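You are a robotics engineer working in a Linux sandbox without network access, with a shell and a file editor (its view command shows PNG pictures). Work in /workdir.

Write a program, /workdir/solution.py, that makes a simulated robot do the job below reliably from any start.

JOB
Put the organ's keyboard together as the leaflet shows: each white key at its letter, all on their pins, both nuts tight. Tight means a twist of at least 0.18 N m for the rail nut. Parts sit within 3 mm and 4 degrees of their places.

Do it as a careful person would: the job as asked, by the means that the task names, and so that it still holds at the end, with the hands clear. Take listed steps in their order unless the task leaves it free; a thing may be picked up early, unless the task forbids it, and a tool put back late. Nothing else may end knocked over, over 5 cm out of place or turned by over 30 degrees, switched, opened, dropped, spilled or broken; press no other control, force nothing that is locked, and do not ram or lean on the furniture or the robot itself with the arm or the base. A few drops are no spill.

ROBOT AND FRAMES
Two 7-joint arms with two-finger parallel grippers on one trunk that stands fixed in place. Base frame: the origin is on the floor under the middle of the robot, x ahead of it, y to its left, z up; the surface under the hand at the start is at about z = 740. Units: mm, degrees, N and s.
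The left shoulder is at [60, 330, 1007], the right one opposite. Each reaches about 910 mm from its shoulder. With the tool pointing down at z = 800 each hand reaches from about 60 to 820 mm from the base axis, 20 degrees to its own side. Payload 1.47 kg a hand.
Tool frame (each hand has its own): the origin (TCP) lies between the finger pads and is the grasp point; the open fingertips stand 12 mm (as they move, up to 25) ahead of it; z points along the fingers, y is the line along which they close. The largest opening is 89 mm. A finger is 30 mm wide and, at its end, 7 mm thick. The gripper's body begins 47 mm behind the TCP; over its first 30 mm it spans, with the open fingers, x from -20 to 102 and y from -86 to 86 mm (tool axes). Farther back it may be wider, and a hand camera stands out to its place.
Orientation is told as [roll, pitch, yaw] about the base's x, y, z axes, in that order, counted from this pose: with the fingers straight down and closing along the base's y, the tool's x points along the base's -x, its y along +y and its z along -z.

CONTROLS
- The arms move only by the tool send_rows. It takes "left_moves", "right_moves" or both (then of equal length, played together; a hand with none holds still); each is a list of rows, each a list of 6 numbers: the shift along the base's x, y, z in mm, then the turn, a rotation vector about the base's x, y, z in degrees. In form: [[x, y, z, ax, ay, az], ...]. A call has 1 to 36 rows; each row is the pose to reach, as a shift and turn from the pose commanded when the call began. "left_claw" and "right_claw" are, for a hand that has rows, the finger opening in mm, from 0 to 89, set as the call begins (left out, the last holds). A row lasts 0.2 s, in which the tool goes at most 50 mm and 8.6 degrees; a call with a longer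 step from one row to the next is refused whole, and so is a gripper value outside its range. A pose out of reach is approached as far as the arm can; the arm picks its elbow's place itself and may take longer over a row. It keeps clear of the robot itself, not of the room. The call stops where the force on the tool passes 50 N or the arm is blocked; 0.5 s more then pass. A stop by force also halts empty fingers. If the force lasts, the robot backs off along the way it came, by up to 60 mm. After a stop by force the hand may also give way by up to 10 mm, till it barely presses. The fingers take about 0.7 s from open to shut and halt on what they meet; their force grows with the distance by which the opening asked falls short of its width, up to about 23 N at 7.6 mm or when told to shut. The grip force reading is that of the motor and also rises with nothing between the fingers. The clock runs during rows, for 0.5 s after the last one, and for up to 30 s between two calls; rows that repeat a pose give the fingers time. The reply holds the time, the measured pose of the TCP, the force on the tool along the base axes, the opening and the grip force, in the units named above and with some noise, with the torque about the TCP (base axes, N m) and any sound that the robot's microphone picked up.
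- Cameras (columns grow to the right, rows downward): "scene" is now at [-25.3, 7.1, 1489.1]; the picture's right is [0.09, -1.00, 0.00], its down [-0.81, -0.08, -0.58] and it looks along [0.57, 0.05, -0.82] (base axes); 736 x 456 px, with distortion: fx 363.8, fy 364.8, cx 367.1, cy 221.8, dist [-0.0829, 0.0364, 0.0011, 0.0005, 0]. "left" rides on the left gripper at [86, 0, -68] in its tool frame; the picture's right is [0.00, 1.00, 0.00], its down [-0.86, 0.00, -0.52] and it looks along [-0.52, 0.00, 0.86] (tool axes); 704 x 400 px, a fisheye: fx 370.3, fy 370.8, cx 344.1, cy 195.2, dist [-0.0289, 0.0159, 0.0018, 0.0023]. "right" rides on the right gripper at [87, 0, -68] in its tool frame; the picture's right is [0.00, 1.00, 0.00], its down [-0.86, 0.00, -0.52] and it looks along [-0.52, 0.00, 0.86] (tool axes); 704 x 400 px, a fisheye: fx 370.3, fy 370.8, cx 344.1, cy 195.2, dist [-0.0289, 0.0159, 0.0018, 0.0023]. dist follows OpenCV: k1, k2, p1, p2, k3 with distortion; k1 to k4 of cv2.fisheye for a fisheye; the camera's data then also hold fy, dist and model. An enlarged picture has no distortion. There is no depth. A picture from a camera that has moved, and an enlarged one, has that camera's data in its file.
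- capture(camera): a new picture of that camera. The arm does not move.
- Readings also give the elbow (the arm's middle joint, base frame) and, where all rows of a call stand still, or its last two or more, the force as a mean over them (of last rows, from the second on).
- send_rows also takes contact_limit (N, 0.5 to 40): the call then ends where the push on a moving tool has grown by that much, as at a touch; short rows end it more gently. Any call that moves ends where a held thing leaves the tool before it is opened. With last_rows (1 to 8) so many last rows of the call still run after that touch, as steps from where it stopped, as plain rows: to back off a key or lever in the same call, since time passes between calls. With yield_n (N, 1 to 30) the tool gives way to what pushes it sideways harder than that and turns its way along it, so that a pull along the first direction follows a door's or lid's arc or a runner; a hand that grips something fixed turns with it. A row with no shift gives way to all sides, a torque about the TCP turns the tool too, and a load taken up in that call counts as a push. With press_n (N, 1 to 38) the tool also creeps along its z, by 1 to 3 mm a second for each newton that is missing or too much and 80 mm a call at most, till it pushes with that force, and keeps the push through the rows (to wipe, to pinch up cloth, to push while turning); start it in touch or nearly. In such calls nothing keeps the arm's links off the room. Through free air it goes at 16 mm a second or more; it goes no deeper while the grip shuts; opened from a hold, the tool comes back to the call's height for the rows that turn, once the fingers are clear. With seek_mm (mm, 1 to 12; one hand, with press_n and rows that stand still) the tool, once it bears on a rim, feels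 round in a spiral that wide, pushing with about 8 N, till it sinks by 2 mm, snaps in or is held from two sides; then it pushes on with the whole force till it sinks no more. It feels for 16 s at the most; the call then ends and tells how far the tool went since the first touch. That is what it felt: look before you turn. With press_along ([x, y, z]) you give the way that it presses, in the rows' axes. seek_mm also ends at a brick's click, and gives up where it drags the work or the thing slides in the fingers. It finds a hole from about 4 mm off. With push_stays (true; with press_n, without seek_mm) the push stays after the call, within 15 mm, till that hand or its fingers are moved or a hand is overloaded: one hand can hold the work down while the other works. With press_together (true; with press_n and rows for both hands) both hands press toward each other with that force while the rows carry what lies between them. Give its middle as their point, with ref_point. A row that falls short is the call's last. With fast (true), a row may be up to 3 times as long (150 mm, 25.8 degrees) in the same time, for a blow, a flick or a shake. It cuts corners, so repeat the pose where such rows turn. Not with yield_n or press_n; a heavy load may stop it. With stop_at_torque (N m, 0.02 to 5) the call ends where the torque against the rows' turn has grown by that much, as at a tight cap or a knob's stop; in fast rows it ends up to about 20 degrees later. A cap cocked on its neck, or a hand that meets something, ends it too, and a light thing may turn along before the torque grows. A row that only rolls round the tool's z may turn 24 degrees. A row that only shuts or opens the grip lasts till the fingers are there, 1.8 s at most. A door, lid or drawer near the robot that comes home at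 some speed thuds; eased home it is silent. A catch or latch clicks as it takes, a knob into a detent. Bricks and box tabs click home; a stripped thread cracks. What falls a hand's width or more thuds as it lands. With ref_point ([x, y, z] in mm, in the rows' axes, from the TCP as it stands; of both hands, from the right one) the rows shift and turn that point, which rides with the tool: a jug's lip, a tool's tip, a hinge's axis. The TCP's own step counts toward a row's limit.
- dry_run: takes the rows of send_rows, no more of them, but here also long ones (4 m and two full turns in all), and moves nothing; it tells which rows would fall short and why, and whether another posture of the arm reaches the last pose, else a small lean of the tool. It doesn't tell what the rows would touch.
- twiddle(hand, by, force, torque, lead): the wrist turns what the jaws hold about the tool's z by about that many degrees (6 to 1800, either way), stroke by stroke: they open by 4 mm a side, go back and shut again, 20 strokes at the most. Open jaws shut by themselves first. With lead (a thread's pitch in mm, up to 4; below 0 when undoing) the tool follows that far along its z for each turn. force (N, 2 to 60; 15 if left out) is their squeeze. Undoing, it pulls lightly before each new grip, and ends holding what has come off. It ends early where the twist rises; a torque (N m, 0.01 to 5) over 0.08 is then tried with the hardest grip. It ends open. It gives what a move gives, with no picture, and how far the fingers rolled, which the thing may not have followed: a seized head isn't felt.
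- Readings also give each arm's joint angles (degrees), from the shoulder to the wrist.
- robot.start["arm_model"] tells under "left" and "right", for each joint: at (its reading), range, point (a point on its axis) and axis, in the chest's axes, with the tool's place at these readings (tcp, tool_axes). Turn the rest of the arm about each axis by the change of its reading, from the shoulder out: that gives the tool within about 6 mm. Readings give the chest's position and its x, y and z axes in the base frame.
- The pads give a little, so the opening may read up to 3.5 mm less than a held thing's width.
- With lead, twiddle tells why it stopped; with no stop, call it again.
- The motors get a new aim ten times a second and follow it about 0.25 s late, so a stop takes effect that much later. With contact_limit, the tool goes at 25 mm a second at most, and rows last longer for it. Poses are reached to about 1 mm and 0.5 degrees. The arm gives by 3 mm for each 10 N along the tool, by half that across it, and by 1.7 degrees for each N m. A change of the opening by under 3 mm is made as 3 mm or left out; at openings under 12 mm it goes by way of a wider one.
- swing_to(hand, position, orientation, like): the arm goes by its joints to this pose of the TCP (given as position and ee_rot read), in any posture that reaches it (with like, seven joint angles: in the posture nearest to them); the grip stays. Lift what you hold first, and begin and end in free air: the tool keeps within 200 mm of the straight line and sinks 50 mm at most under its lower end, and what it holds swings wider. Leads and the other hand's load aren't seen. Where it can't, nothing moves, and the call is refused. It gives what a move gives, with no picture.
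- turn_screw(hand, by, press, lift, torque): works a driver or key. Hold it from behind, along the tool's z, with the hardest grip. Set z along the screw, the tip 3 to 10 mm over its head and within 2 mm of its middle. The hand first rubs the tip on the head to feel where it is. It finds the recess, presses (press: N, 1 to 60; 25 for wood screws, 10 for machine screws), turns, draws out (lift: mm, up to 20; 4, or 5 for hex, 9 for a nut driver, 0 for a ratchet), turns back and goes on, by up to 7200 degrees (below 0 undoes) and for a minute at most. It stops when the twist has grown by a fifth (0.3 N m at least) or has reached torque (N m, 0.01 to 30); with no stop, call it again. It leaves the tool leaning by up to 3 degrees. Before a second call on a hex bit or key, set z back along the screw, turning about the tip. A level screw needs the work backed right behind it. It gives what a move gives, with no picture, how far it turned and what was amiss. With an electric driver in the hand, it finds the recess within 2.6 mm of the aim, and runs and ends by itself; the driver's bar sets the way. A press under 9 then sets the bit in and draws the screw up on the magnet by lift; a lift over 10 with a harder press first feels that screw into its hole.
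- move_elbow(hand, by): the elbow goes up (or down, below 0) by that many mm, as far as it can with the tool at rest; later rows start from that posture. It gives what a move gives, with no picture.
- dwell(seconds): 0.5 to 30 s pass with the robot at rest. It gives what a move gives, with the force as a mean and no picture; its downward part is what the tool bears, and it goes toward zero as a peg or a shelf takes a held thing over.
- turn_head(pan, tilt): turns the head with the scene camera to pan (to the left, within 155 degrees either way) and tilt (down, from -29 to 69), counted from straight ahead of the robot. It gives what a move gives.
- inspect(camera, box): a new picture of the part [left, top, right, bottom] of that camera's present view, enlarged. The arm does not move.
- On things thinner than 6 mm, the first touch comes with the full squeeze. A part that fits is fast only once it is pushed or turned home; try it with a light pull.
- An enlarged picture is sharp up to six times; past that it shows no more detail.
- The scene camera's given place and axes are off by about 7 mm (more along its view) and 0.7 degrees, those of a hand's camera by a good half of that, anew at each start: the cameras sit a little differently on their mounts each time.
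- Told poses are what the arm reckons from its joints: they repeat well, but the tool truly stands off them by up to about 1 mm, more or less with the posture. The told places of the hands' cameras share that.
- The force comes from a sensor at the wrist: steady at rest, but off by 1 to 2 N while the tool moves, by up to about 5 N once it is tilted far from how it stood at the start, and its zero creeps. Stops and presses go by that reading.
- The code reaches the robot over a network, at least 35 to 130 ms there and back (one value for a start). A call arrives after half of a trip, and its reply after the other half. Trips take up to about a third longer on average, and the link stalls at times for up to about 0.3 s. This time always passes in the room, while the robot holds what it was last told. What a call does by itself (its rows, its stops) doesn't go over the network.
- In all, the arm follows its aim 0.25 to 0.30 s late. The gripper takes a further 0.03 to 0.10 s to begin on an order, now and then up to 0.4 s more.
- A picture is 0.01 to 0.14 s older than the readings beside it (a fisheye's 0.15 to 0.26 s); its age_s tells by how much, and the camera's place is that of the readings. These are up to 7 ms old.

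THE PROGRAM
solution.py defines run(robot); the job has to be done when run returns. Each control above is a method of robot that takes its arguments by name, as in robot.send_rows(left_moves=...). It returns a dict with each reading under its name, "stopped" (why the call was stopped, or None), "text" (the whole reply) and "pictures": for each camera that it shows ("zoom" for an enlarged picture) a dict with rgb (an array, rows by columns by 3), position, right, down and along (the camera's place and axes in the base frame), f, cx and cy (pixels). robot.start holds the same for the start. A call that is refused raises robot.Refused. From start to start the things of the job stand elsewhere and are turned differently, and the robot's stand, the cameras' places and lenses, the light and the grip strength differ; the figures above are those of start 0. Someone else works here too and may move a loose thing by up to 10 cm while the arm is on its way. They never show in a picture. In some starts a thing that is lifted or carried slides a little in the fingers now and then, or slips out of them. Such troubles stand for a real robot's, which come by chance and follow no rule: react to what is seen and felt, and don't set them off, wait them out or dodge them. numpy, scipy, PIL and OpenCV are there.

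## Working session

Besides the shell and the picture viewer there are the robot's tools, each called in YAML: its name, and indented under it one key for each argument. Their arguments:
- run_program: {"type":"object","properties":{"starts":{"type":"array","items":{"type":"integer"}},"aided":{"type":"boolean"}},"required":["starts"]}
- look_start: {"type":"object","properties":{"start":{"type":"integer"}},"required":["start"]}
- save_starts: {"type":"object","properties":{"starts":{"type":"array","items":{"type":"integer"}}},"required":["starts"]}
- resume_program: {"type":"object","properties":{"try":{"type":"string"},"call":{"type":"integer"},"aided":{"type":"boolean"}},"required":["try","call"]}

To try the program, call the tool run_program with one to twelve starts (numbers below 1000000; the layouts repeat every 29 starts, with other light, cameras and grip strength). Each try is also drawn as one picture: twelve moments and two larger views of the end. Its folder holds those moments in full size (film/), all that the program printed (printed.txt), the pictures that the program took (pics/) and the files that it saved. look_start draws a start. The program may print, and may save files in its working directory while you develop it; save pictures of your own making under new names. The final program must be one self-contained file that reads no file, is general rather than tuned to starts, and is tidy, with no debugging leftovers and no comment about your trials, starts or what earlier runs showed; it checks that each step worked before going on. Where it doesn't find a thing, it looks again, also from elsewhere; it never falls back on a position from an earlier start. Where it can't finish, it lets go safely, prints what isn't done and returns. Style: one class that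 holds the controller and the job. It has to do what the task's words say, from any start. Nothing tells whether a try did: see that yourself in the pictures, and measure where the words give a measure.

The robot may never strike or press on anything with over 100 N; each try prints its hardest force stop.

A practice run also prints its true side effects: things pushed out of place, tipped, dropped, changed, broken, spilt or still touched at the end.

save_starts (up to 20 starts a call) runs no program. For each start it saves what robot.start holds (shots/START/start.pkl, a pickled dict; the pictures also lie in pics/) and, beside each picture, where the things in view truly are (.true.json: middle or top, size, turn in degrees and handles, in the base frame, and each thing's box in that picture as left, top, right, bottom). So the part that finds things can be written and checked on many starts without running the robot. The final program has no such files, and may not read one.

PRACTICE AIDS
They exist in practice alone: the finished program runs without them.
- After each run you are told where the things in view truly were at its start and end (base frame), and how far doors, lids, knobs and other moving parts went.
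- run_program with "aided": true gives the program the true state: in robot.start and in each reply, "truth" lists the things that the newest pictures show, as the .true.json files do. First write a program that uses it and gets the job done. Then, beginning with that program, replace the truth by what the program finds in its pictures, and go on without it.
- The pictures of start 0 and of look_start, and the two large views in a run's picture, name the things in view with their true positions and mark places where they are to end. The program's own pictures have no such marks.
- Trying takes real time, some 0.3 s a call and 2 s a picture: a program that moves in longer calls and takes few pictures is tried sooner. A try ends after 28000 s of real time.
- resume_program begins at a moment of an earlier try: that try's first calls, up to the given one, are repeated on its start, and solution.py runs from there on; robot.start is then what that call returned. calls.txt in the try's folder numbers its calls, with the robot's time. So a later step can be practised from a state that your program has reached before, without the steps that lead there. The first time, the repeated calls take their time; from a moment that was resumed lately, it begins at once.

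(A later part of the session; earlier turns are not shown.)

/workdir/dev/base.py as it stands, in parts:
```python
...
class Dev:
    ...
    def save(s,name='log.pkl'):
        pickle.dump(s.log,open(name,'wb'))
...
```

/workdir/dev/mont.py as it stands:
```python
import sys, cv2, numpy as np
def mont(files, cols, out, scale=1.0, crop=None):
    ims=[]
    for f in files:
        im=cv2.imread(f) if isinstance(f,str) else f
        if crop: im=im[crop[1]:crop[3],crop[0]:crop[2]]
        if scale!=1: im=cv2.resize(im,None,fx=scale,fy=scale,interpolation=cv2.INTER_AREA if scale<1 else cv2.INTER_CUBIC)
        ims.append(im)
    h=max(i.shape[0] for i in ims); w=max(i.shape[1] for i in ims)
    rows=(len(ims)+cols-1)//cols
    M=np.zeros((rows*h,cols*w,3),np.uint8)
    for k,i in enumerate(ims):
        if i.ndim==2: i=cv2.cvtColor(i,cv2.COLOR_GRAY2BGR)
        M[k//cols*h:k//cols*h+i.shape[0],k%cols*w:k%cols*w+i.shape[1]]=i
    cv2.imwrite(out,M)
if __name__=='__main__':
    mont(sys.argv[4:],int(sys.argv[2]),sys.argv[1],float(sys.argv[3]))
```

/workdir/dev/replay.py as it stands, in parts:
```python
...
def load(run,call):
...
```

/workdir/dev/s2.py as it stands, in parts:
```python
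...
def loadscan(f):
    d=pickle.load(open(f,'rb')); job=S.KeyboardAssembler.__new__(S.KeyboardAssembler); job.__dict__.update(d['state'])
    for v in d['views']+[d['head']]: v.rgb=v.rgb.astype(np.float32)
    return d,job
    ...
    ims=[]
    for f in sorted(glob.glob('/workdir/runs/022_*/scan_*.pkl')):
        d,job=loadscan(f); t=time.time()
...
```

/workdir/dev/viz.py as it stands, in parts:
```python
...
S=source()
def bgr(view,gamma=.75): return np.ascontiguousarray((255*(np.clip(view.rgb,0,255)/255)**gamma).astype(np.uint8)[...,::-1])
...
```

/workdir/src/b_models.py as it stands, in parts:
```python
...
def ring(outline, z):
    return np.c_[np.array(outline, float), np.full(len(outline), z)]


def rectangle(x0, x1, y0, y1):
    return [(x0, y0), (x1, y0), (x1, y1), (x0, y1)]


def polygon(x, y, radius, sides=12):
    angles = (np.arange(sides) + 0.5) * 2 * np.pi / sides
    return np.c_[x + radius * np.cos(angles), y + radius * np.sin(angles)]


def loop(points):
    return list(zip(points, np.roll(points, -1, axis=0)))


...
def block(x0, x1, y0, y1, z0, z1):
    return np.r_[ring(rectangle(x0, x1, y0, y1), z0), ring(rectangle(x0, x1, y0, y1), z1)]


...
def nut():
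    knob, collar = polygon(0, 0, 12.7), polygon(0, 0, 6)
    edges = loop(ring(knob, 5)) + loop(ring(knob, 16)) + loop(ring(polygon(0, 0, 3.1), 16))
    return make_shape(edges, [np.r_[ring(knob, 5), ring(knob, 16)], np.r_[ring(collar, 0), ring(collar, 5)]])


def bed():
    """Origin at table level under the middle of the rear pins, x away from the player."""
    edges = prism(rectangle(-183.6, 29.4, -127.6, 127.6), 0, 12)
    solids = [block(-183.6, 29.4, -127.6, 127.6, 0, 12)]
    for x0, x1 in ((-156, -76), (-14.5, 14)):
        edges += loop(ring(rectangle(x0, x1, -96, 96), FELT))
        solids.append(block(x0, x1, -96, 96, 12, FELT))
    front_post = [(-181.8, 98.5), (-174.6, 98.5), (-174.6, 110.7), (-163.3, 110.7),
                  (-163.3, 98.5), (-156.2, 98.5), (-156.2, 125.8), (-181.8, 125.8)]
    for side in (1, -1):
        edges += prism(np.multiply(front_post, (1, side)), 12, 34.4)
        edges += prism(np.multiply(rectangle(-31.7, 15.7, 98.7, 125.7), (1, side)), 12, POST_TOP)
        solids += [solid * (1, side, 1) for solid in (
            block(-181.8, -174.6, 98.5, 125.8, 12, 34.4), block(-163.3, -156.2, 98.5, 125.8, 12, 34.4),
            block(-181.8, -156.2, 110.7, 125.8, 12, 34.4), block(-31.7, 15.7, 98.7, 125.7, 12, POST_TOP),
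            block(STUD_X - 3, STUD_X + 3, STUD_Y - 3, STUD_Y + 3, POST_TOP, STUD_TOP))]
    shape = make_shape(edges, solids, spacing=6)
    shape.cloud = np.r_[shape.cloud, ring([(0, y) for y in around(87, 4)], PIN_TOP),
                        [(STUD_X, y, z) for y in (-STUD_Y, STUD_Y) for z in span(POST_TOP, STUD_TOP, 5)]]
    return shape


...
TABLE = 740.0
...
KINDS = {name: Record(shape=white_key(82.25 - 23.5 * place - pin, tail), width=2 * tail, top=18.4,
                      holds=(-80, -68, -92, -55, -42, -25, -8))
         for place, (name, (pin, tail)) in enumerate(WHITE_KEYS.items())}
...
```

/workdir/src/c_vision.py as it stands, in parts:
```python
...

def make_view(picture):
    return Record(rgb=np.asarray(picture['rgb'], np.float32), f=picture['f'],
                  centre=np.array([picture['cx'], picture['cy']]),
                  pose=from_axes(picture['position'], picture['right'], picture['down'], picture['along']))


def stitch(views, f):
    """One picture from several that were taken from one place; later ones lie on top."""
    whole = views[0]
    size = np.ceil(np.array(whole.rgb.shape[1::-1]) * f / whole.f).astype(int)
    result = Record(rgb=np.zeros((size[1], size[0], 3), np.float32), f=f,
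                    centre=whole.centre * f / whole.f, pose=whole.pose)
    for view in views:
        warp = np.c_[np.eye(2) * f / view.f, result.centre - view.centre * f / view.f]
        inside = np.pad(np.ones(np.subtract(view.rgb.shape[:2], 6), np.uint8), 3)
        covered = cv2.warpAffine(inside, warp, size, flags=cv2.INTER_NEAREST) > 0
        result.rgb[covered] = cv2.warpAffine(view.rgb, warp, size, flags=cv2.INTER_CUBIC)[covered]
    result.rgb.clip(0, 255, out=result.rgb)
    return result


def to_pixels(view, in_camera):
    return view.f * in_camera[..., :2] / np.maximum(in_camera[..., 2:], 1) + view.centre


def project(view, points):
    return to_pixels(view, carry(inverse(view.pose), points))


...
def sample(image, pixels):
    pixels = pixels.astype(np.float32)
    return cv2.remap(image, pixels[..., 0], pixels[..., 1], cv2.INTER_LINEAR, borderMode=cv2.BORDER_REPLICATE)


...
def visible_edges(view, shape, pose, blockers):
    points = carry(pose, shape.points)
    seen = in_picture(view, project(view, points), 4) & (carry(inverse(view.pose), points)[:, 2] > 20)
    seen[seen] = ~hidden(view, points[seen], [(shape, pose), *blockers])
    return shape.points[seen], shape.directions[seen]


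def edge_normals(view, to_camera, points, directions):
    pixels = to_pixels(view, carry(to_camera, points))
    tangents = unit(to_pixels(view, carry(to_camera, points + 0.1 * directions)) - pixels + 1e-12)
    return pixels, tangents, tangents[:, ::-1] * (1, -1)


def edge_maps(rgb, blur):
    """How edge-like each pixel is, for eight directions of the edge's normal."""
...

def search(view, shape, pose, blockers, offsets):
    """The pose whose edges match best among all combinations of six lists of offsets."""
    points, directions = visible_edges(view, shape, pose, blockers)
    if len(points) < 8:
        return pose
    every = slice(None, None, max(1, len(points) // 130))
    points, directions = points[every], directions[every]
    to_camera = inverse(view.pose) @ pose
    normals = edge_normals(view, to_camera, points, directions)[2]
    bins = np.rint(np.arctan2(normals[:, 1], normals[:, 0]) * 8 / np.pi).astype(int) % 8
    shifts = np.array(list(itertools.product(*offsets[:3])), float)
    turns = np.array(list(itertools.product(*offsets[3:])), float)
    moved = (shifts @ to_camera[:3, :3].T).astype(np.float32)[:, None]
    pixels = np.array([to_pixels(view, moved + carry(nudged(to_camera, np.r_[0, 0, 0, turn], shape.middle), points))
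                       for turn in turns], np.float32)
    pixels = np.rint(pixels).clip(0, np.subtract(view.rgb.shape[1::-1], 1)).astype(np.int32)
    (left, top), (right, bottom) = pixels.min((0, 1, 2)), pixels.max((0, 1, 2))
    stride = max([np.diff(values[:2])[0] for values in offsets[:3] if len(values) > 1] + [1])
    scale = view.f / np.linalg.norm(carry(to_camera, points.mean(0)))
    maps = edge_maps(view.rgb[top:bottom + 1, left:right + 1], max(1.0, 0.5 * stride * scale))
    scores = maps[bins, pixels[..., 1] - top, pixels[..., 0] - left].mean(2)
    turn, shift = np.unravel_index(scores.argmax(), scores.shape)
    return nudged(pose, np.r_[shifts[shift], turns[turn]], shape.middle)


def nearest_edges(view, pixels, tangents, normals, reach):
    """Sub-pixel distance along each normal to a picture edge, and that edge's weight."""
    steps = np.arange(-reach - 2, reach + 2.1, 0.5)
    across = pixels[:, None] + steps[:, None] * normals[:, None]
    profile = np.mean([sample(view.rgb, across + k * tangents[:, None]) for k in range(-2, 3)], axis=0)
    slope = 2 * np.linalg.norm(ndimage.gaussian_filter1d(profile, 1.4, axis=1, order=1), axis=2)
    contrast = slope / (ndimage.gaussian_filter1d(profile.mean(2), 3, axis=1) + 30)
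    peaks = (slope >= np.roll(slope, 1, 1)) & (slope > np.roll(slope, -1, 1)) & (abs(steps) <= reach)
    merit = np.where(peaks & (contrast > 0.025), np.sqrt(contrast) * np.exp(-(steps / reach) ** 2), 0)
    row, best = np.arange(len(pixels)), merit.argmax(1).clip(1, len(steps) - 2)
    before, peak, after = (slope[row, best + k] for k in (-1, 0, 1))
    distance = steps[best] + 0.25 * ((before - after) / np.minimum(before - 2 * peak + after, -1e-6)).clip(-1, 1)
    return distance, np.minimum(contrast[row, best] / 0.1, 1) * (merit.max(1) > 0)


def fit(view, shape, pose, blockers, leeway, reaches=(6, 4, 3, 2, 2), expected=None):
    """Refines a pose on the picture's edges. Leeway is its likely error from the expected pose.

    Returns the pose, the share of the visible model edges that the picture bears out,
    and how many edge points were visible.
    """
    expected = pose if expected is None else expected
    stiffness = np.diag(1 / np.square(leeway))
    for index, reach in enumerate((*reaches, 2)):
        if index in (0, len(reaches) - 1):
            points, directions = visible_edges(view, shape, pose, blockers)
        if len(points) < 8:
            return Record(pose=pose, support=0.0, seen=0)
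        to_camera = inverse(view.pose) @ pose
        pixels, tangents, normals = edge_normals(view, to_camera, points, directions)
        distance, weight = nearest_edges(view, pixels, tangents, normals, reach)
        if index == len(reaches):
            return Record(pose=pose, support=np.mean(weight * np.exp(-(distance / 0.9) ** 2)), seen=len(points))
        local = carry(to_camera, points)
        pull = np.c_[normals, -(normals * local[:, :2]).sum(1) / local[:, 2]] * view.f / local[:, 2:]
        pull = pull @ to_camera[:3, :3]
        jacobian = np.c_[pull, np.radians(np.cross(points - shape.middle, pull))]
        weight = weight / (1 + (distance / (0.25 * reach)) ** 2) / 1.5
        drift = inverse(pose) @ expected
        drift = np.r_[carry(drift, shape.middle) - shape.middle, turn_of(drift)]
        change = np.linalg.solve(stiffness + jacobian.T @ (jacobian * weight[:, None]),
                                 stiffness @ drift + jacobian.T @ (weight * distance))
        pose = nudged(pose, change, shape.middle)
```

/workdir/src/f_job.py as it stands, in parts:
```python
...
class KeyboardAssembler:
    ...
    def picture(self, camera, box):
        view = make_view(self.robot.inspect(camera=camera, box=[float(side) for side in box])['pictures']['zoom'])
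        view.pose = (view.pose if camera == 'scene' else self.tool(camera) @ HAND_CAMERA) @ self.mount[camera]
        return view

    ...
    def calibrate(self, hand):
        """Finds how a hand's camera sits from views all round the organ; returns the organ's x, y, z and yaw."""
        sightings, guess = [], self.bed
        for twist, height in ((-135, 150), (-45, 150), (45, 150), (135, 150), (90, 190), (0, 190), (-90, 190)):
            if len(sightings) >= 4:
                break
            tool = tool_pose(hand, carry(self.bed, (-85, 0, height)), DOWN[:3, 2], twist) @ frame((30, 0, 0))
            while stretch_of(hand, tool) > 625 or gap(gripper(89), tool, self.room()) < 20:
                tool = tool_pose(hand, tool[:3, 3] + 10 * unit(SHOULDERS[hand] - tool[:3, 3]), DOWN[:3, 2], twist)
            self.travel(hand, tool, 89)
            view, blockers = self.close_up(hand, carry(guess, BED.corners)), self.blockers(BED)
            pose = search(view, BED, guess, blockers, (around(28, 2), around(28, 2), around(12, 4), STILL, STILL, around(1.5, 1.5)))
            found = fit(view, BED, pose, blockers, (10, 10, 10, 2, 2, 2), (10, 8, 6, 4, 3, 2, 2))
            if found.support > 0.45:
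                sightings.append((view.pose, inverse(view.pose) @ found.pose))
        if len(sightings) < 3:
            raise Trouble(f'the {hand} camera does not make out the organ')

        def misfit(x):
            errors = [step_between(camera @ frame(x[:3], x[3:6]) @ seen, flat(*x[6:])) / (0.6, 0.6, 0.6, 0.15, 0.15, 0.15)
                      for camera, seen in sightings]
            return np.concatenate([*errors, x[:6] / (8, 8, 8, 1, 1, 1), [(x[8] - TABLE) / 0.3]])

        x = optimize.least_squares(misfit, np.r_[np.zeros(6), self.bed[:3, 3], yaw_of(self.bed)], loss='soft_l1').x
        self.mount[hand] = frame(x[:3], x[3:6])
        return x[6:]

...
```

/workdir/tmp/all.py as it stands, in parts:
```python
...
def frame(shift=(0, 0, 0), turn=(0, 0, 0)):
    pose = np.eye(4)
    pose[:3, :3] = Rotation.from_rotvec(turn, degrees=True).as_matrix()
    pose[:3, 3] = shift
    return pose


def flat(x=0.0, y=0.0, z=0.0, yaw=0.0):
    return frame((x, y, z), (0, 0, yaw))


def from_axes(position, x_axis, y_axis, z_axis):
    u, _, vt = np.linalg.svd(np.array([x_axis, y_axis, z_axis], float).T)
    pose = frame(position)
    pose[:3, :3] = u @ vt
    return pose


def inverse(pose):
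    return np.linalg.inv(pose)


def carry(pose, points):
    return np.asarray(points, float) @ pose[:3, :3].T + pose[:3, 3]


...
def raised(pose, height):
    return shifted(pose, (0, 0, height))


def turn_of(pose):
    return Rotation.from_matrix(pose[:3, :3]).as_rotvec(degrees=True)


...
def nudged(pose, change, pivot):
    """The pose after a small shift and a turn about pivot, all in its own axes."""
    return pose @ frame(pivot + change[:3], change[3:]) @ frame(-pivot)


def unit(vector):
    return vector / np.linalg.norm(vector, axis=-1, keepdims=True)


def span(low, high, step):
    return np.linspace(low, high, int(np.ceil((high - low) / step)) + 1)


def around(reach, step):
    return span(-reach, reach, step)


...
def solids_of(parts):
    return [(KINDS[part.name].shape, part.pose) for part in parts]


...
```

View /workdir/tmp/m.png

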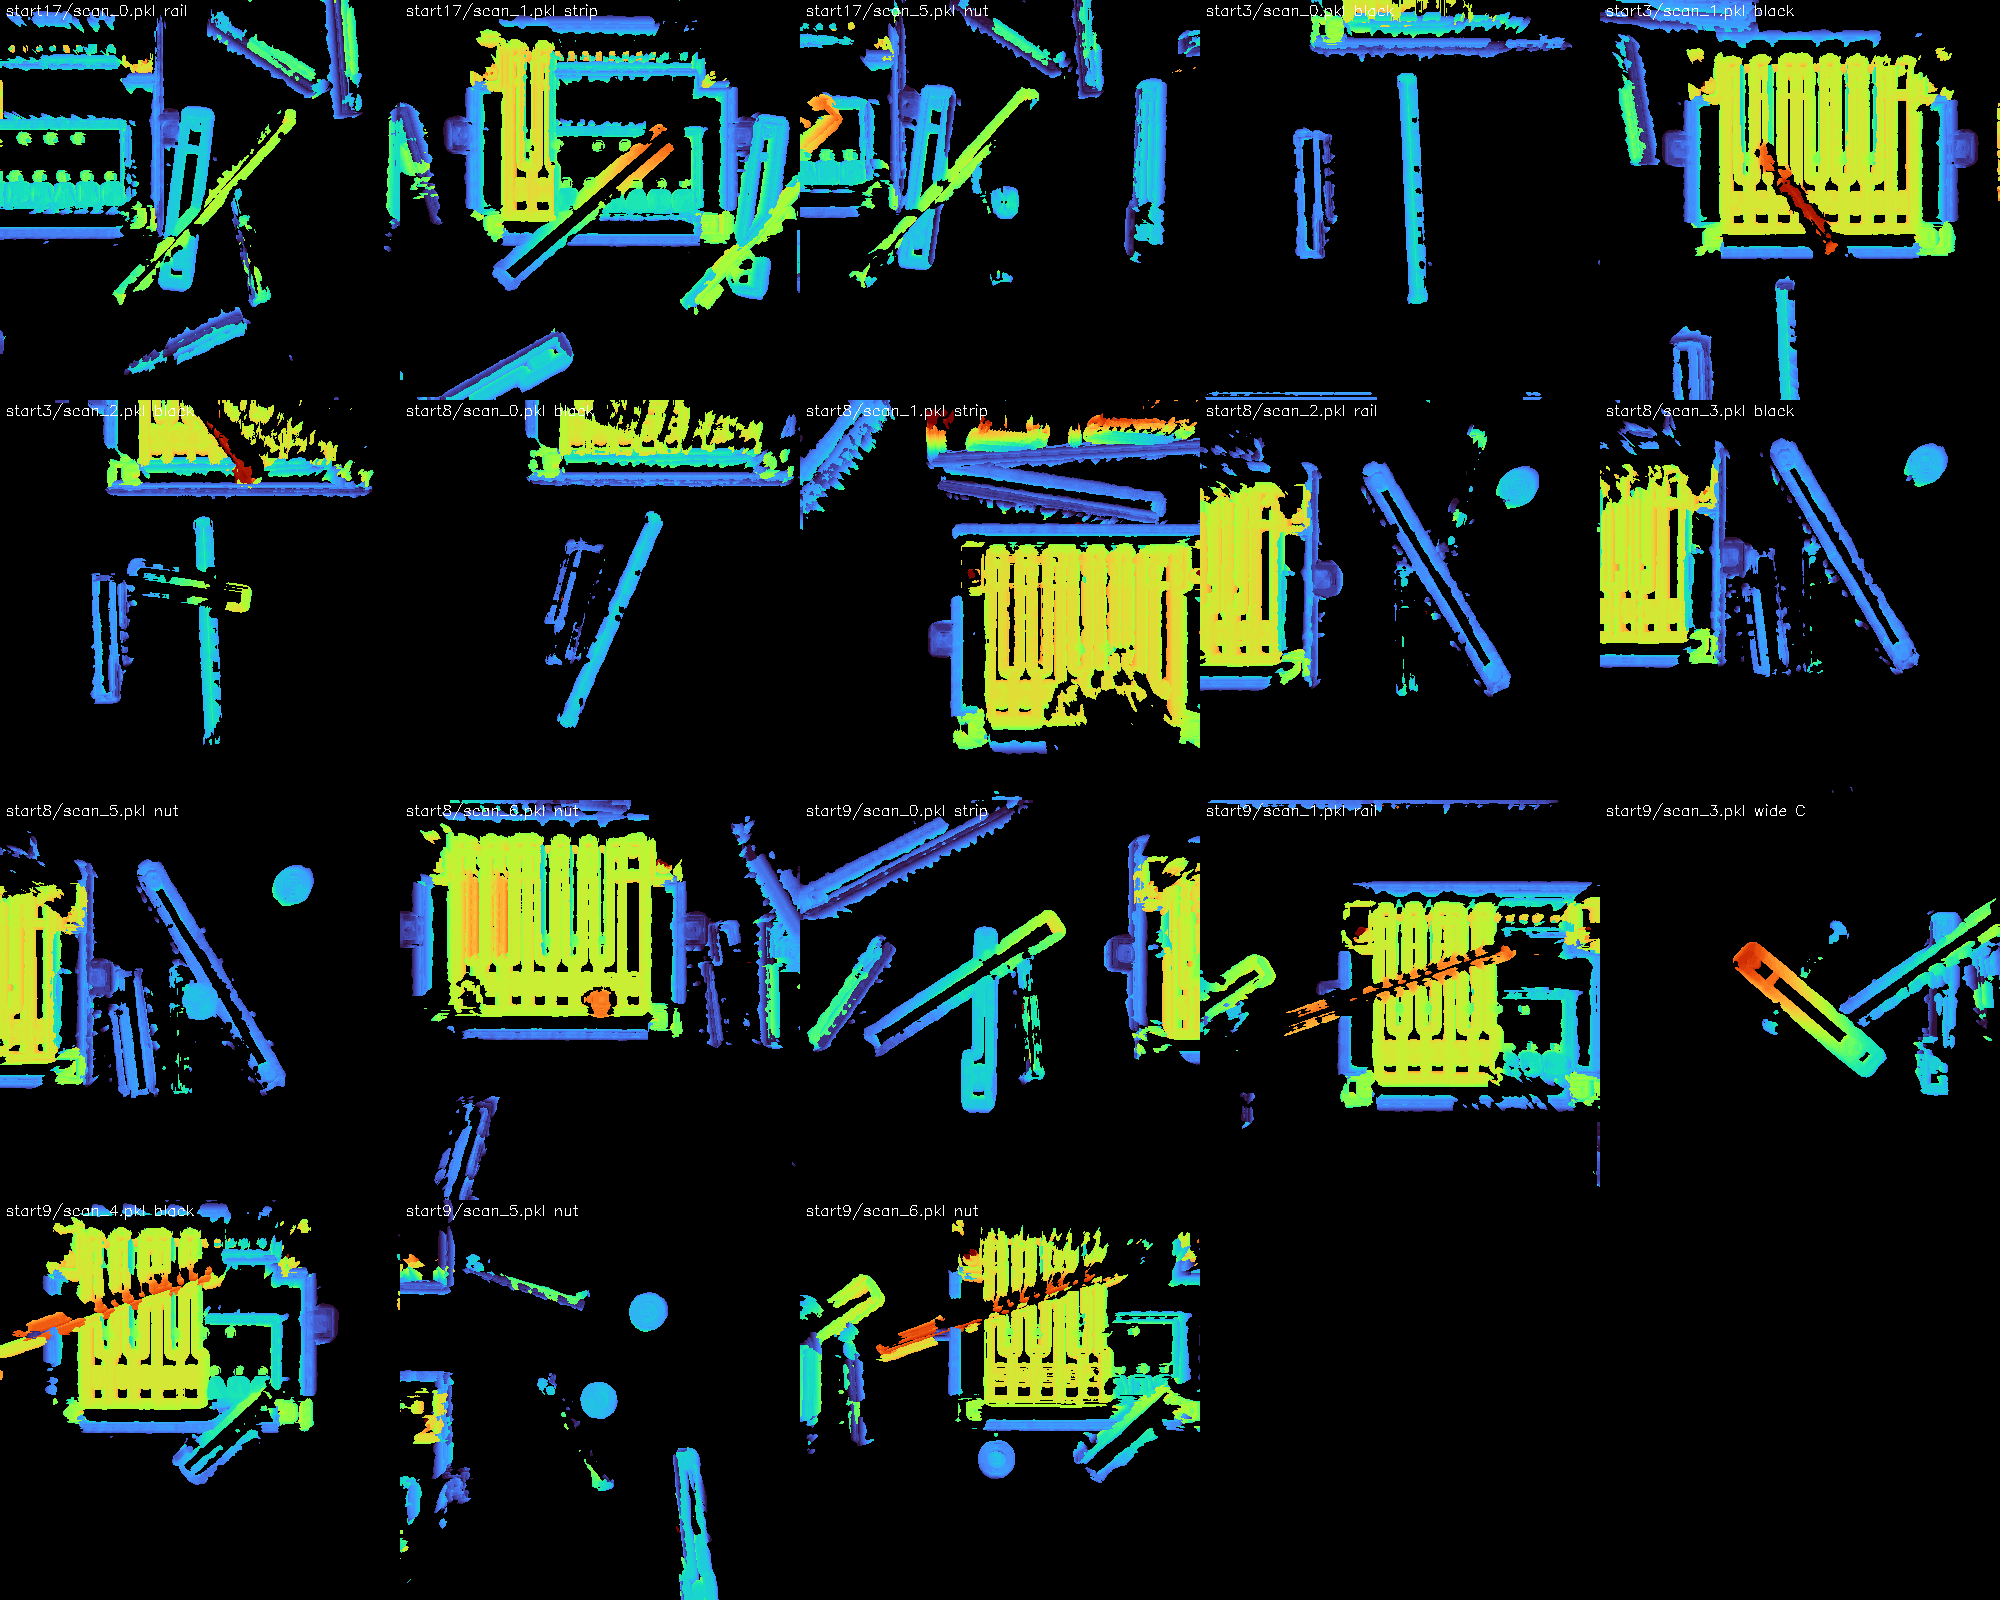

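```bash
cd /workdir; for r in 022_start3 022_start8 022_start9; do echo == $r; grep -B7 "did not slide" runs/$r/log.txt | grep -e settle -e lower -e "did not" -e bed_in -e "fit " | sed 's/ real=[0-9]*//; s/  */ /g' | cut -c1-130; done; echo; grep -h -A1 "settle" runs/02[02]*/log.txt | grep lower | awk '{print $6, $NF}' | sort -n | awk '{printf "%s%s ", $1, ($2=="True"?"*":"")}'
```

```text
== 022_start3
 fit 0083 D:0.89/138 E:0.67 F:0.35 G:0.43 A:0.47 B:0.43 wide C:0.30
 fit 0088 D:0.92/69
 fit 0090 D:0.90/76 bed:0.66/318
[90 t=212] bed_in: [ 0.43 -0.32 0.07 0.05 -0.15 0.03]
[95 t=218] settle: [ 0.62 -0.58 -0.46 0.63 0.25 -0.26] [18, 42, 4, 80, -3, 58, 22]
[96 t=220] lower: left 20.3 F [-0.4, 0.3, 0.5] stop True
key D: the key D did not slide down
== 022_start8
 fit 0063 D:0.87/154 E:0.67 F:0.39 G:0.50 A:0.50 B:0.40 wide C:0.29
 fit 0068 D:0.81/99
 fit 0070 D:0.80/101 bed:0.65/337
[70 t=157] bed_in: [-0.17 0.57 0.07 0.01 -0.14 0.01]
[75 t=162] settle: [ 0.58 -0.07 0.28 0.59 0.46 0.19] [9, 36, 4, 90, -3, 54, 13]
[76 t=164] lower: left 18.6 F [-0.1, 0.1, -0.2] stop True
key D: the key D did not slide down
 fit 0131 E:0.88/146 F:0.39 G:0.41 A:0.40 B:0.53 wide C:0.58
 fit 0136 E:0.81/102
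 fit 0138 E:0.82/105 bed:0.70/369
[138 t=289] bed_in: [ 0.39 0.87 0.07 0.03 -0.19 0.05]
[139 t=291] settle: [ 0.03 0.16 0.03 0.03 -0.06 0.23] [10, 37, 6, 88, -4, 55, 17]
[140 t=292] lower: left 20.4 F [0.1, 0.0, 0.3] stop True
key E: the key E did not slide down
 fit 0222 G:0.89/148 A:0.42 B:0.64 wide C:0.32
 fit 0227 G:0.79/101
 fit 0229 G:0.83/101 bed:0.72/355
[229 t=466] bed_in: [-0.09 0.55 -0.44 -0.06 -0.1 0.04]
[234 t=472] settle: [ 0.05 -0.8 -0.14 0.05 -0.12 -0.36] [-4, 43, 30, 85, -24, 58, 31]
[235 t=474] lower: left 20.1 F [0.1, 0.3, -0.1] stop True
key G: the key G did not slide down
 fit 0378 black:0.71/137
 fit 0383 black:0.56/122 black:0.53 black:0.48
 fit 0385 black:0.66/125 bed:0.66/307
[385 t=725] bed_in: [ 0.13 0.88 -0.24 -0.04 -0.12 0.04]
[390 t=730] settle: [ 0.36 0.16 0.03 0.36 0.48 -0.57] [-9, 41, 26, 84, -20, 59, 21]
[391 t=732] lower: left 22.2 F [0.4, 0.1, 0.6] stop True
black key 1: the black key 1 did not slide down
== 022_start9
 fit 0042 C:0.90/147 D:0.66 E:0.65 F:0.64 G:0.38 A:0.40 B:0.40 wide C:0.57
 fit 0047 C:0.87/104
 fit 0049 C:0.87/105 bed:0.59/398
[49 t=128] bed_in: [-0.24 0.23 -0.4 0.09 -0.09 -0.05]
[54 t=134] settle: [-0.66 -0.65 -0.36 -0.65 0.3 -0.35] [29, 44, -22, 81, 18, 58, 3]
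[55 t=136] lower: left 21.8 F [-0.9, 0.2, 1.1] stop True
key C: the key C did not slide down
 fit 0171 G:0.80/84
 fit 0174 G:0.82/84 bed:0.73/342
[174 t=360] bed_in: [-0.09 0.55 -0.47 0.03 -0.09 -0.01]
[179 t=366] settle: [ 0.33 0.14 0.72 0.35 1.28 -0.5 ] [35, 44, -18, 78, 14, 59, 14]
[180 t=368] lower: left 17.4 F [-0.2, -0.5, 0.0] stop True
key G: the key G did not slide down

-0.9 -0.7 -0.7 -0.7 -0.7 -0.6 -0.5 -0.5 -0.4 -0.4 -0.4 -0.3 -0.3 -0.3 -0.3 -0.3 -0.2 -0.2 -0.2 -0.2 -0.2 -0.2* -0.1 -0.1 -0.1 -0.1 -0.1 -0.1 -0.1 -0.1 -0.1* -0.0 -0.0 -0.0 -0.0 -0.0 0.0 0.0 0.0 0.0 0.0 0.0* 0.1 0.1 0.1 0.1 0.1 0.1 0.1 0.1 0.1 0.1 0.1 0.1 0.1 0.1 0.2 0.2 0.2 0.2 0.2 0.2 0.3 0.3 0.3 0.3 0.4 0.4 0.4 0.4 0.4* 0.4* 0.5 0.5 0.5 0.5 0.5 0.6 0.6 0.6 0.6 0.6 0.6 0.7 0.7 0.7 0.7 0.7* 0.8 0.9* 0.9* 0.9* 1.0 1.0* 1.0* 1.0* 1.1 1.2* 1.3* 1.5* 1.5* 1.7* 1.9* 3.4* 4.2* 4.6* 5.5* 5.8* 6.1* 7.3* 7.5* 7.7* 8.6* 10.3* 11.6* 11.9* 12.2* 13.3* 14.0* 17.1* 17.4* 18.1* 18.6* 18.8* 20.1* 20.3* 20.4* 21.2* 21.8* 22.2* 24.2* 25.9* 28.2* 28.2* 28.2* 28.2* 28.4* 28.4* 28.6* 28.8* 28.8* 28.8* 28.8* 28.9* 28.9* 28.9* 28.9* 28.9* 29.1* 29.1* 29.2* 29.3* 29.4* 29.6* 29.6* 29.7* 30.0* 32.8* 
```

```bash
cd /workdir; grep -E "^ *(55|56|76|180)[ :.]" runs/022_start9/calls.txt | cut -c1-700; head -c 600 runs/022_start9/calls.txt; ls runs/022_start9/pics | head -5; python3 - <<'EOF'
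import pickle
d=pickle.load(open('/workdir/runs/022_start9/state_0040.pkl','rb')); print(d['reading'].keys()); print(d['reading']['text'])
EOF
```

```text
55 135.6 s send_rows
56 136.8 s send_rows
76 187.8 s send_rows
180 367.9 s send_rows
1 5.8 s send_rows
2 11.1 s send_rows
3 12.3 s turn_head
4 12.3 s inspect
5 12.4 s inspect
6 12.5 s inspect
7 12.6 s inspect
8 12.7 s inspect
9 12.7 s inspect
10 12.8 s inspect
11 18.7 s send_rows
12 18.8 s inspect
13 22.9 s send_rows
14 23.0 s inspect
15 24.9 s move_elbow
16 28.3 s send_rows
17 28.3 s inspect
18 30.1 s move_elbow
19 33.5 s send_rows
20 33.6 s inspect
21 35.3 s send_rows
22 37.1 s send_rows
23 38.0 s move_elbow
24 43.6 s send_rows
25 45.6 s swing_to
26 52.9 s send_rows
27 52.9 s inspect
28 54.7 s move_elbow
29 58.1 s send_rows
30 58.2 s inspect
31 62.5 s send_rows
32 62.5 s ins000_left.json
000_left.png
000_right.json
000_right.png
000_scene.jsonTraceback (most recent call last):
  File "<stdin>", line 2, in <module>
FileNotFoundError: [Errno 2] No such file or directory: '/workdir/runs/022_start9/state_0040.pkl'
```

```bash
cd /workdir; cp -r src tmp/src_v1; python3 - <<'EOF'
import re
p='src/c_vision.py'; s=open(p).read()
s=s.replace("""def make_view(picture):
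    return Record(rgb=np.asarray(picture['rgb'], np.float32), f=picture['f'],
""","""def make_view(picture, hands=()):
    \"\"\"An undistorted picture, its camera, and the grippers that may be in it as (shape, pose).\"\"\"
    return Record(rgb=np.asarray(picture['rgb'], np.float32), f=picture['f'], hands=hands,
""")
s=s.replace("""    result = Record(rgb=np.zeros((size[1], size[0], 3), np.float32), f=f,
""","""    result = Record(rgb=np.zeros((size[1], size[0], 3), np.float32), f=f, hands=whole.hands,
""")
s=s.replace("[(shape, pose), *blockers])","[(shape, pose), *view.hands, *blockers])")
a=s.index('def search('); b=s.index('def nearest_edges(')
s=s[:a]+'''def search(views, shape, pose, blockers, offsets):
    """The pose whose edges match best among all combinations of six lists of offsets."""
    shifts = np.array(list(itertools.product(*offsets[:3])), float)
    turns = np.array(list(itertools.product(*offsets[3:])), float)
    stride = max([np.diff(values[:2])[0] for values in offsets[:3] if len(values) > 1] + [1])
    scores = np.zeros((len(turns), len(shifts)))
    for view in views:
        points, directions = visible_edges(view, shape, pose, blockers)
        if len(points) < 8:
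            continue
        every = slice(None, None, max(1, len(points) // 130))
        points, directions = points[every], directions[every]
        to_camera = inverse(view.pose) @ pose
        normals = edge_normals(view, to_camera, points, directions)[2]
        bins = np.rint(np.arctan2(normals[:, 1], normals[:, 0]) * 8 / np.pi).astype(int) % 8
        moved = (shifts @ to_camera[:3, :3].T).astype(np.float32)[:, None]
        turned = [carry(nudged(to_camera, np.r_[0, 0, 0, turn], shape.middle), points) for turn in turns]
        pixels = np.array([to_pixels(view, moved + each) for each in turned], np.float32)
        pixels = np.rint(pixels).clip(0, np.subtract(view.rgb.shape[1::-1], 1)).astype(np.int32)
        (left, top), (right, bottom) = pixels.min((0, 1, 2)), pixels.max((0, 1, 2))
        scale = view.f / np.linalg.norm(carry(to_camera, points.mean(0)))
        maps = edge_maps(view.rgb[top:bottom + 1, left:right + 1], max(1.0, 0.5 * stride * scale))
        scores += maps[bins, pixels[..., 1] - top, pixels[..., 0] - left].mean(2)
    if not scores.any():
        return pose
    turn, shift = np.unravel_index(scores.argmax(), scores.shape)
    return nudged(pose, np.r_[shifts[shift], turns[turn]], shape.middle)


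'''+s[b:]
a=s.index('def fit(')
s=s[:a]+'''def edge_errors(view, shape, pose, points, directions, reach):
    """For model edge points: the distance to the picture's edge, its weight, and how the pose changes it."""
    to_camera = inverse(view.pose) @ pose
    pixels, tangents, normals = edge_normals(view, to_camera, points, directions)
    local = carry(to_camera, points)
    pull = np.c_[normals, -(normals * local[:, :2]).sum(1) / local[:, 2]] * view.f / local[:, 2:]
    pull = pull @ to_camera[:3, :3]
    jacobian = np.c_[pull, np.radians(np.cross(points - shape.middle, pull))]
    return *nearest_edges(view, pixels, tangents, normals, reach), jacobian


def fit(views, shape, pose, blockers, leeway, reaches=(6, 4, 3, 2, 2), expected=None):
    """Refines a pose on the pictures' edges. Leeway is its likely error from the expected pose.

    Returns the pose, the share of the visible model edges that the pictures bear out,
    and how many edge points were visible.
    """
    expected = pose if expected is None else expected
    stiffness = np.diag(1 / np.square(leeway))
    for index, reach in enumerate((*reaches, 2)):
        if index in (0, len(reaches) - 1):
            edges = [(view, *visible_edges(view, shape, pose, blockers)) for view in views]
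        errors = [edge_errors(view, shape, pose, points, directions, reach)
                  for view, points, directions in edges if len(points) >= 8]
        if not errors:
            return Record(pose=pose, support=0.0, seen=0)
        distance, weight, jacobian = (np.concatenate(column) for column in zip(*errors))
        if index == len(reaches):
            return Record(pose=pose, support=np.mean(weight * np.exp(-(distance / 0.9) ** 2)), seen=len(weight))
        weight = weight / (1 + (distance / (0.25 * reach)) ** 2) / 1.5
        drift = inverse(pose) @ expected
        drift = np.r_[carry(drift, shape.middle) - shape.middle, turn_of(drift)]
        change = np.linalg.solve(stiffness + jacobian.T @ (jacobian * weight[:, None]),
                                 stiffness @ drift + jacobian.T @ (weight * distance))
        pose = nudged(pose, change, shape.middle)
'''
open(p,'w').write(s)
for p in ('src/d_finding.py','src/f_job.py'):
    s=open(p).read(); s=s.replace('search(view,','search([view],').replace('fit(view,','fit([view],'); open(p,'w').write(s)
EOF
cd dev; cat > s3.py <<'EOF'
from s2 import *
d,job=loadscan('/workdir/runs/022_start9/scan_1.pkl'); v=d['views'][0]
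U,V=np.meshgrid(np.arange(-190,190,.4),np.arange(50,-200,-.4))
ims=[]
for v in d['views'][2],d['views'][4]:
    P=S.carry(job.bed,np.dstack([V,-U,0*U+3])); im=(255*(S.sample(v.rgb,S.project(v,P))/255)**.7).astype(np.uint8)[...,::-1].copy()
    for x in range(-120,-30,20): cv2.putText(im,str(x),(0,int((50-x)/.4)),0,.4,(0,255,255),1); im[int((50-x)/.4),::6]=(0,255,255)
    for y in (-160,-140,140,160): im[::6,int((190-y)/.4)]=(0,255,255)
    ims.append(im[200:460])
mont(ims,1,'/workdir/tmp/m.png')
# nut and key close-ups
ims=[]
for f,c in (('022_start9/scan_6',(522,185,748)),('022_start17/scan_5',(568,-229,748)),('022_start8/scan_6',(591,100,788)),('022_start9/scan_5',(747,-183,748))):
    d,job=loadscan(f'/workdir/runs/{f}.pkl')
    for v in d['views'][1],d['views'][3]:
        u=S.project(v,np.array(c,float)).astype(int); ims.append(cv2.resize(bgr(v)[u[1]-45:u[1]+45,u[0]-45:u[0]+45],(237,237),interpolation=cv2.INTER_CUBIC))
mont(ims,4,'/workdir/tmp/m2.png'); mont(['/workdir/tmp/m.png','/workdir/tmp/m2.png'],1,'/workdir/tmp/m.png')
EOF
python3 s3.py
```

```text
(no output)
```

View /workdir/tmp/m.png

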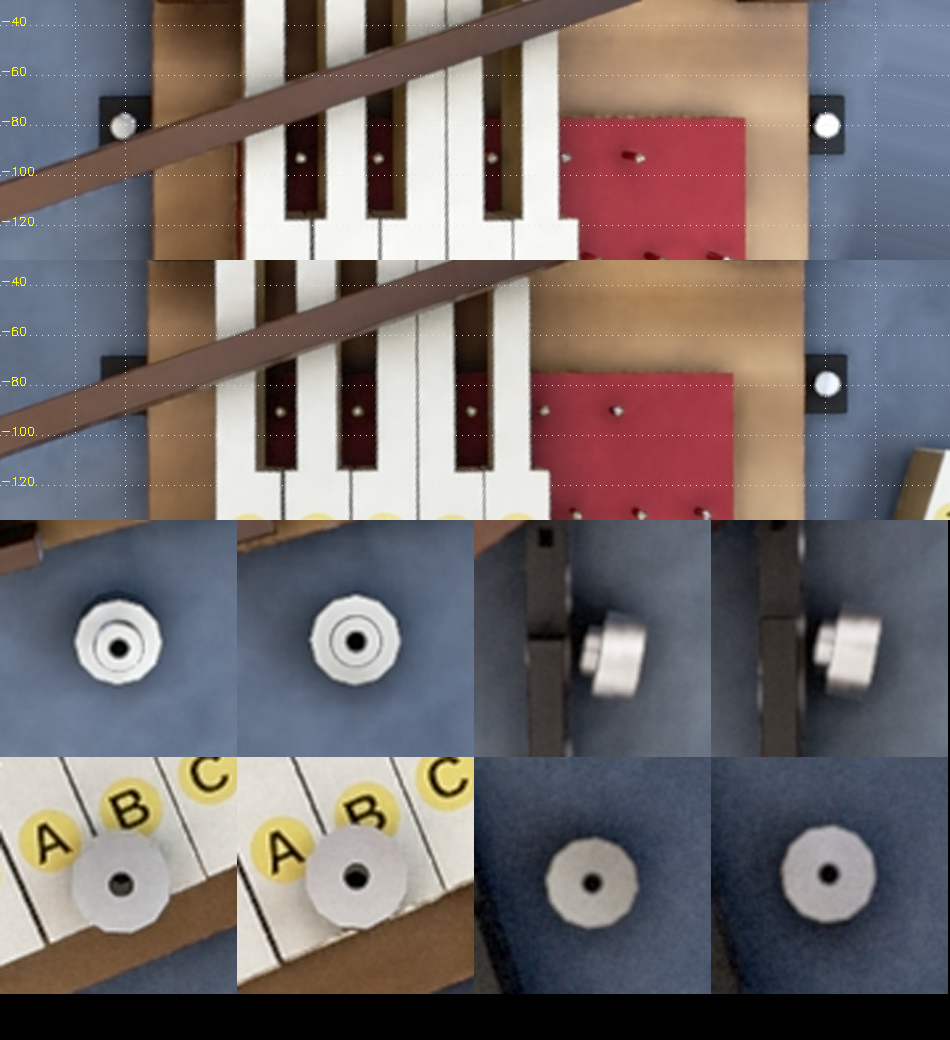

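```bash
cd /workdir; python3 - <<'EOF'
p='src/b_models.py'; s=open(p).read()
s=s.replace("""    knob, collar = polygon(0, 0, 12.7), polygon(0, 0, 6)
    edges = loop(ring(knob, 5)) + loop(ring(knob, 16)) + loop(ring(polygon(0, 0, 3.1), 16))
""","""    knob, collar, hole = (polygon(0, 0, radius) for radius in (12.7, 7.5, 3.1))
    edges = [edge for outline, z in ((knob, 5), (knob, 16), (hole, 16), (collar, 0), (hole, 0))
             for edge in loop(ring(outline, z))]
""")
s=s.replace("""    solids = [block(-183.6, 29.4, -127.6, 127.6, 0, 12)]
""","""    solids = [block(-183.6, 29.4, -127.6, 127.6, 0, 12), block(-91, -68, -149, 149, 0, 7)]
""")
open(p,'w').write(s)
EOF
cat > src/d_strays.py <<'EOF'


# ---------------------------------------------------------------- finding parts that lie anyhow

SCAN_REACH = 190


def relief(views, centre):
    """Points in space round a centre where the edges of several pictures fall together."""
    size = 2 * SCAN_REACH
    corners = np.float32(rectangle(0, size, 0, size))
    origin = centre[:2] - SCAN_REACH
    levels = span(TABLE - 3, TABLE + 100, 1.5)
    logs = [np.log(cv2.GaussianBlur(view.rgb, (0, 0), 0.8) + 20) for view in views]
    scores = []
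    for z in levels:
        details = []
        for view, log in zip(views, logs):
            warp = cv2.getPerspectiveTransform(np.float32(project(view, ring(corners + origin, z))), corners)
            level = cv2.warpPerspective(log, warp, (size, size), borderMode=cv2.BORDER_REPLICATE)
            detail = level - cv2.GaussianBlur(level, (0, 0), 1.6)
            details.append(detail / np.sqrt(cv2.blur(np.square(detail).sum(2), (5, 5)) + 0.008 ** 2)[..., None])
        scores.append(cv2.blur(np.square(np.mean(details, axis=0)).sum(2), (5, 5))[::2, ::2])
    scores = np.array(scores)
    peaks = (scores > 0.62) & (scores == ndimage.maximum_filter1d(scores, 15, axis=0))
    level, row, column = np.nonzero(peaks)
    return np.c_[origin + 2 * np.c_[column, row], levels[level]]


def distances(points, shape, pose):
    """How far points are from the boxes round a shape's solids."""
    outside = np.maximum(abs(carry(inverse(pose), points)[:, None] - shape.centres) - shape.halves, 0)
    return np.sqrt(np.square(outside).sum(2).min(1))


def unexplained(points, things):
    """The points that are above the table and on none of the things."""
    points = points[points[:, 2] > TABLE + 4]
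    for shape, pose in things:
        points = points[np.min([distances(points + (0, 0, dz), shape, pose) + 2 * abs(dz) for dz in (0,)], axis=0) > 6.5]
    return points


def bars_in(points, length):
    """Poses along the rows of points that a bar of this length may have, and how much shorter each row is."""
    random = np.random.default_rng(0)
    while len(points) > 30:
        best = np.zeros(len(points), bool)
        for first, second in random.choice(points, (600, 2)):
            if length / 3 < np.linalg.norm(second - first) < length or length < 30:
                along = unit(second - first + 1e-6)
                offsets = points - (first if length < 30 else (first + second) / 2)
                ahead = offsets @ along
                near = (abs(ahead) < length / 2 + 8) & (np.square(offsets).sum(1) - ahead ** 2 < 18 ** 2)
                best = near if near.sum() > best.sum() else best
        if best.sum() < 30:
            return
        row, points = points[best], points[~best]
        along = np.linalg.svd(row - row.mean(0), full_matrices=False)[2][0]
        along = along if length > 30 else np.array([1.0, 0, 0])
        low, high = np.percentile((row - row.mean(0)) @ along, (1, 99))
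        across = unit(np.cross((0, 0, 1), along))
        middle = row.mean(0) + along * (low + high) / 2
        yield from_axes(middle, along, across, np.cross(along, across)), max(0, length - (high - low))


def letter_shows(views, pose):
    """1 if a white key's ivory top with the yellow letter is seen where it should be, -1 if not, 0 if turned away."""
    view = max(views, key=lambda each: unit(each.pose[:3, 3] - pose[:3, 3]) @ pose[:3, 2])
    return 0


def fit_anyhow(views, name, guess, slack, blockers):
    """Fits a part that lies along a guessed axis with any side up."""
    shape = KINDS[name].shape
    if name == 'nut':
        turns = [flat(yaw=yaw) @ frame(turn=(0, tilt, 0))
                 for tilt in (0, 40, 90, 140, 180) for yaw in (range(0, 360, 30) if 0 < tilt < 180 else (0, 15))]
        offsets = (around(7.5, 1.5),) * 3 + (STILL,) * 3
    else:
        even = name in ('strip', 'rail')
        turns = [flat(yaw=yaw) @ frame(turn=(roll, 0, 0))
                 for yaw in (STILL if even else (0, 180)) for roll in range(0, 180 if even else 360, 30)]
        offsets = STILL, around(10.5, 1.5), around(10.5, 1.5), STILL, around(4.5, 1.5), around(4.5, 1.5)
    fits = []
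    for turn in turns:
        pose = search(views[:3], shape, raised(guess, -4) @ turn @ frame(-shape.middle), blockers, offsets)
        if name != 'nut':
            pose = search(views[:3], shape, pose, blockers,
                          (around(slack / 2 + 12, 1), around(2, 1), around(2, 1), STILL, STILL, STILL))
        found = fit(views, shape, pose, blockers, (4, 4, 4, 8, 8, 8), (4, 3, 3, 2, 2))
        sunk = TABLE - carry(found.pose, shape.corners)[:, 2].min()
        found.name, found.merit = name, found.support - 0.04 * max(0, sunk - 1.5)
        fits.append(found)
    return sorted(fits, key=lambda each: -each.merit)
EOF
cd dev; cat > s4.py <<'EOF'
from s2 import loadscan
from viz import *
import os
ims=[]
files=sorted(glob.glob('/workdir/runs/022_*/scan_*.pkl'))
for f in files:
    d,job=loadscan(f); t=time.time()
    P=S.relief(d['views'],d['centre']); known=[(S.BED,job.bed)]+S.solids_of(job.fitted+job.loose)
    U=S.unexplained(P,known); U=U[S.carry(S.inverse(job.leaflet),U)[:,0]<-8]
    np.save(f'/workdir/tmp/pts_{f[18:].replace("/","_")}.npy',U)
    im=np.zeros((190,190,3),np.uint8)
    ij=((P[:,:2]-d['centre'][:2]+190)/2).round().astype(int); im[ij[:,0],ij[:,1]]=60
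    ij=((U[:,:2]-d['centre'][:2]+190)/2).round().astype(int); im[ij[:,0],ij[:,1]]=cv2.applyColorMap(((U[:,2]-730)/85*255).clip(0,255).astype(np.uint8),cv2.COLORMAP_TURBO)[:,0]
    im=cv2.resize(im[::-1,::-1],(380,380),interpolation=cv2.INTER_NEAREST); cv2.putText(im,f[18:]+' '+d['name'],(5,15),0,.5,(255,255,255),1); ims.append(im)
print(time.time()-t)
mont(ims,5,'/workdir/tmp/m.png')
EOF
python3 s4.py
```

```text
3.8075904846191406
```

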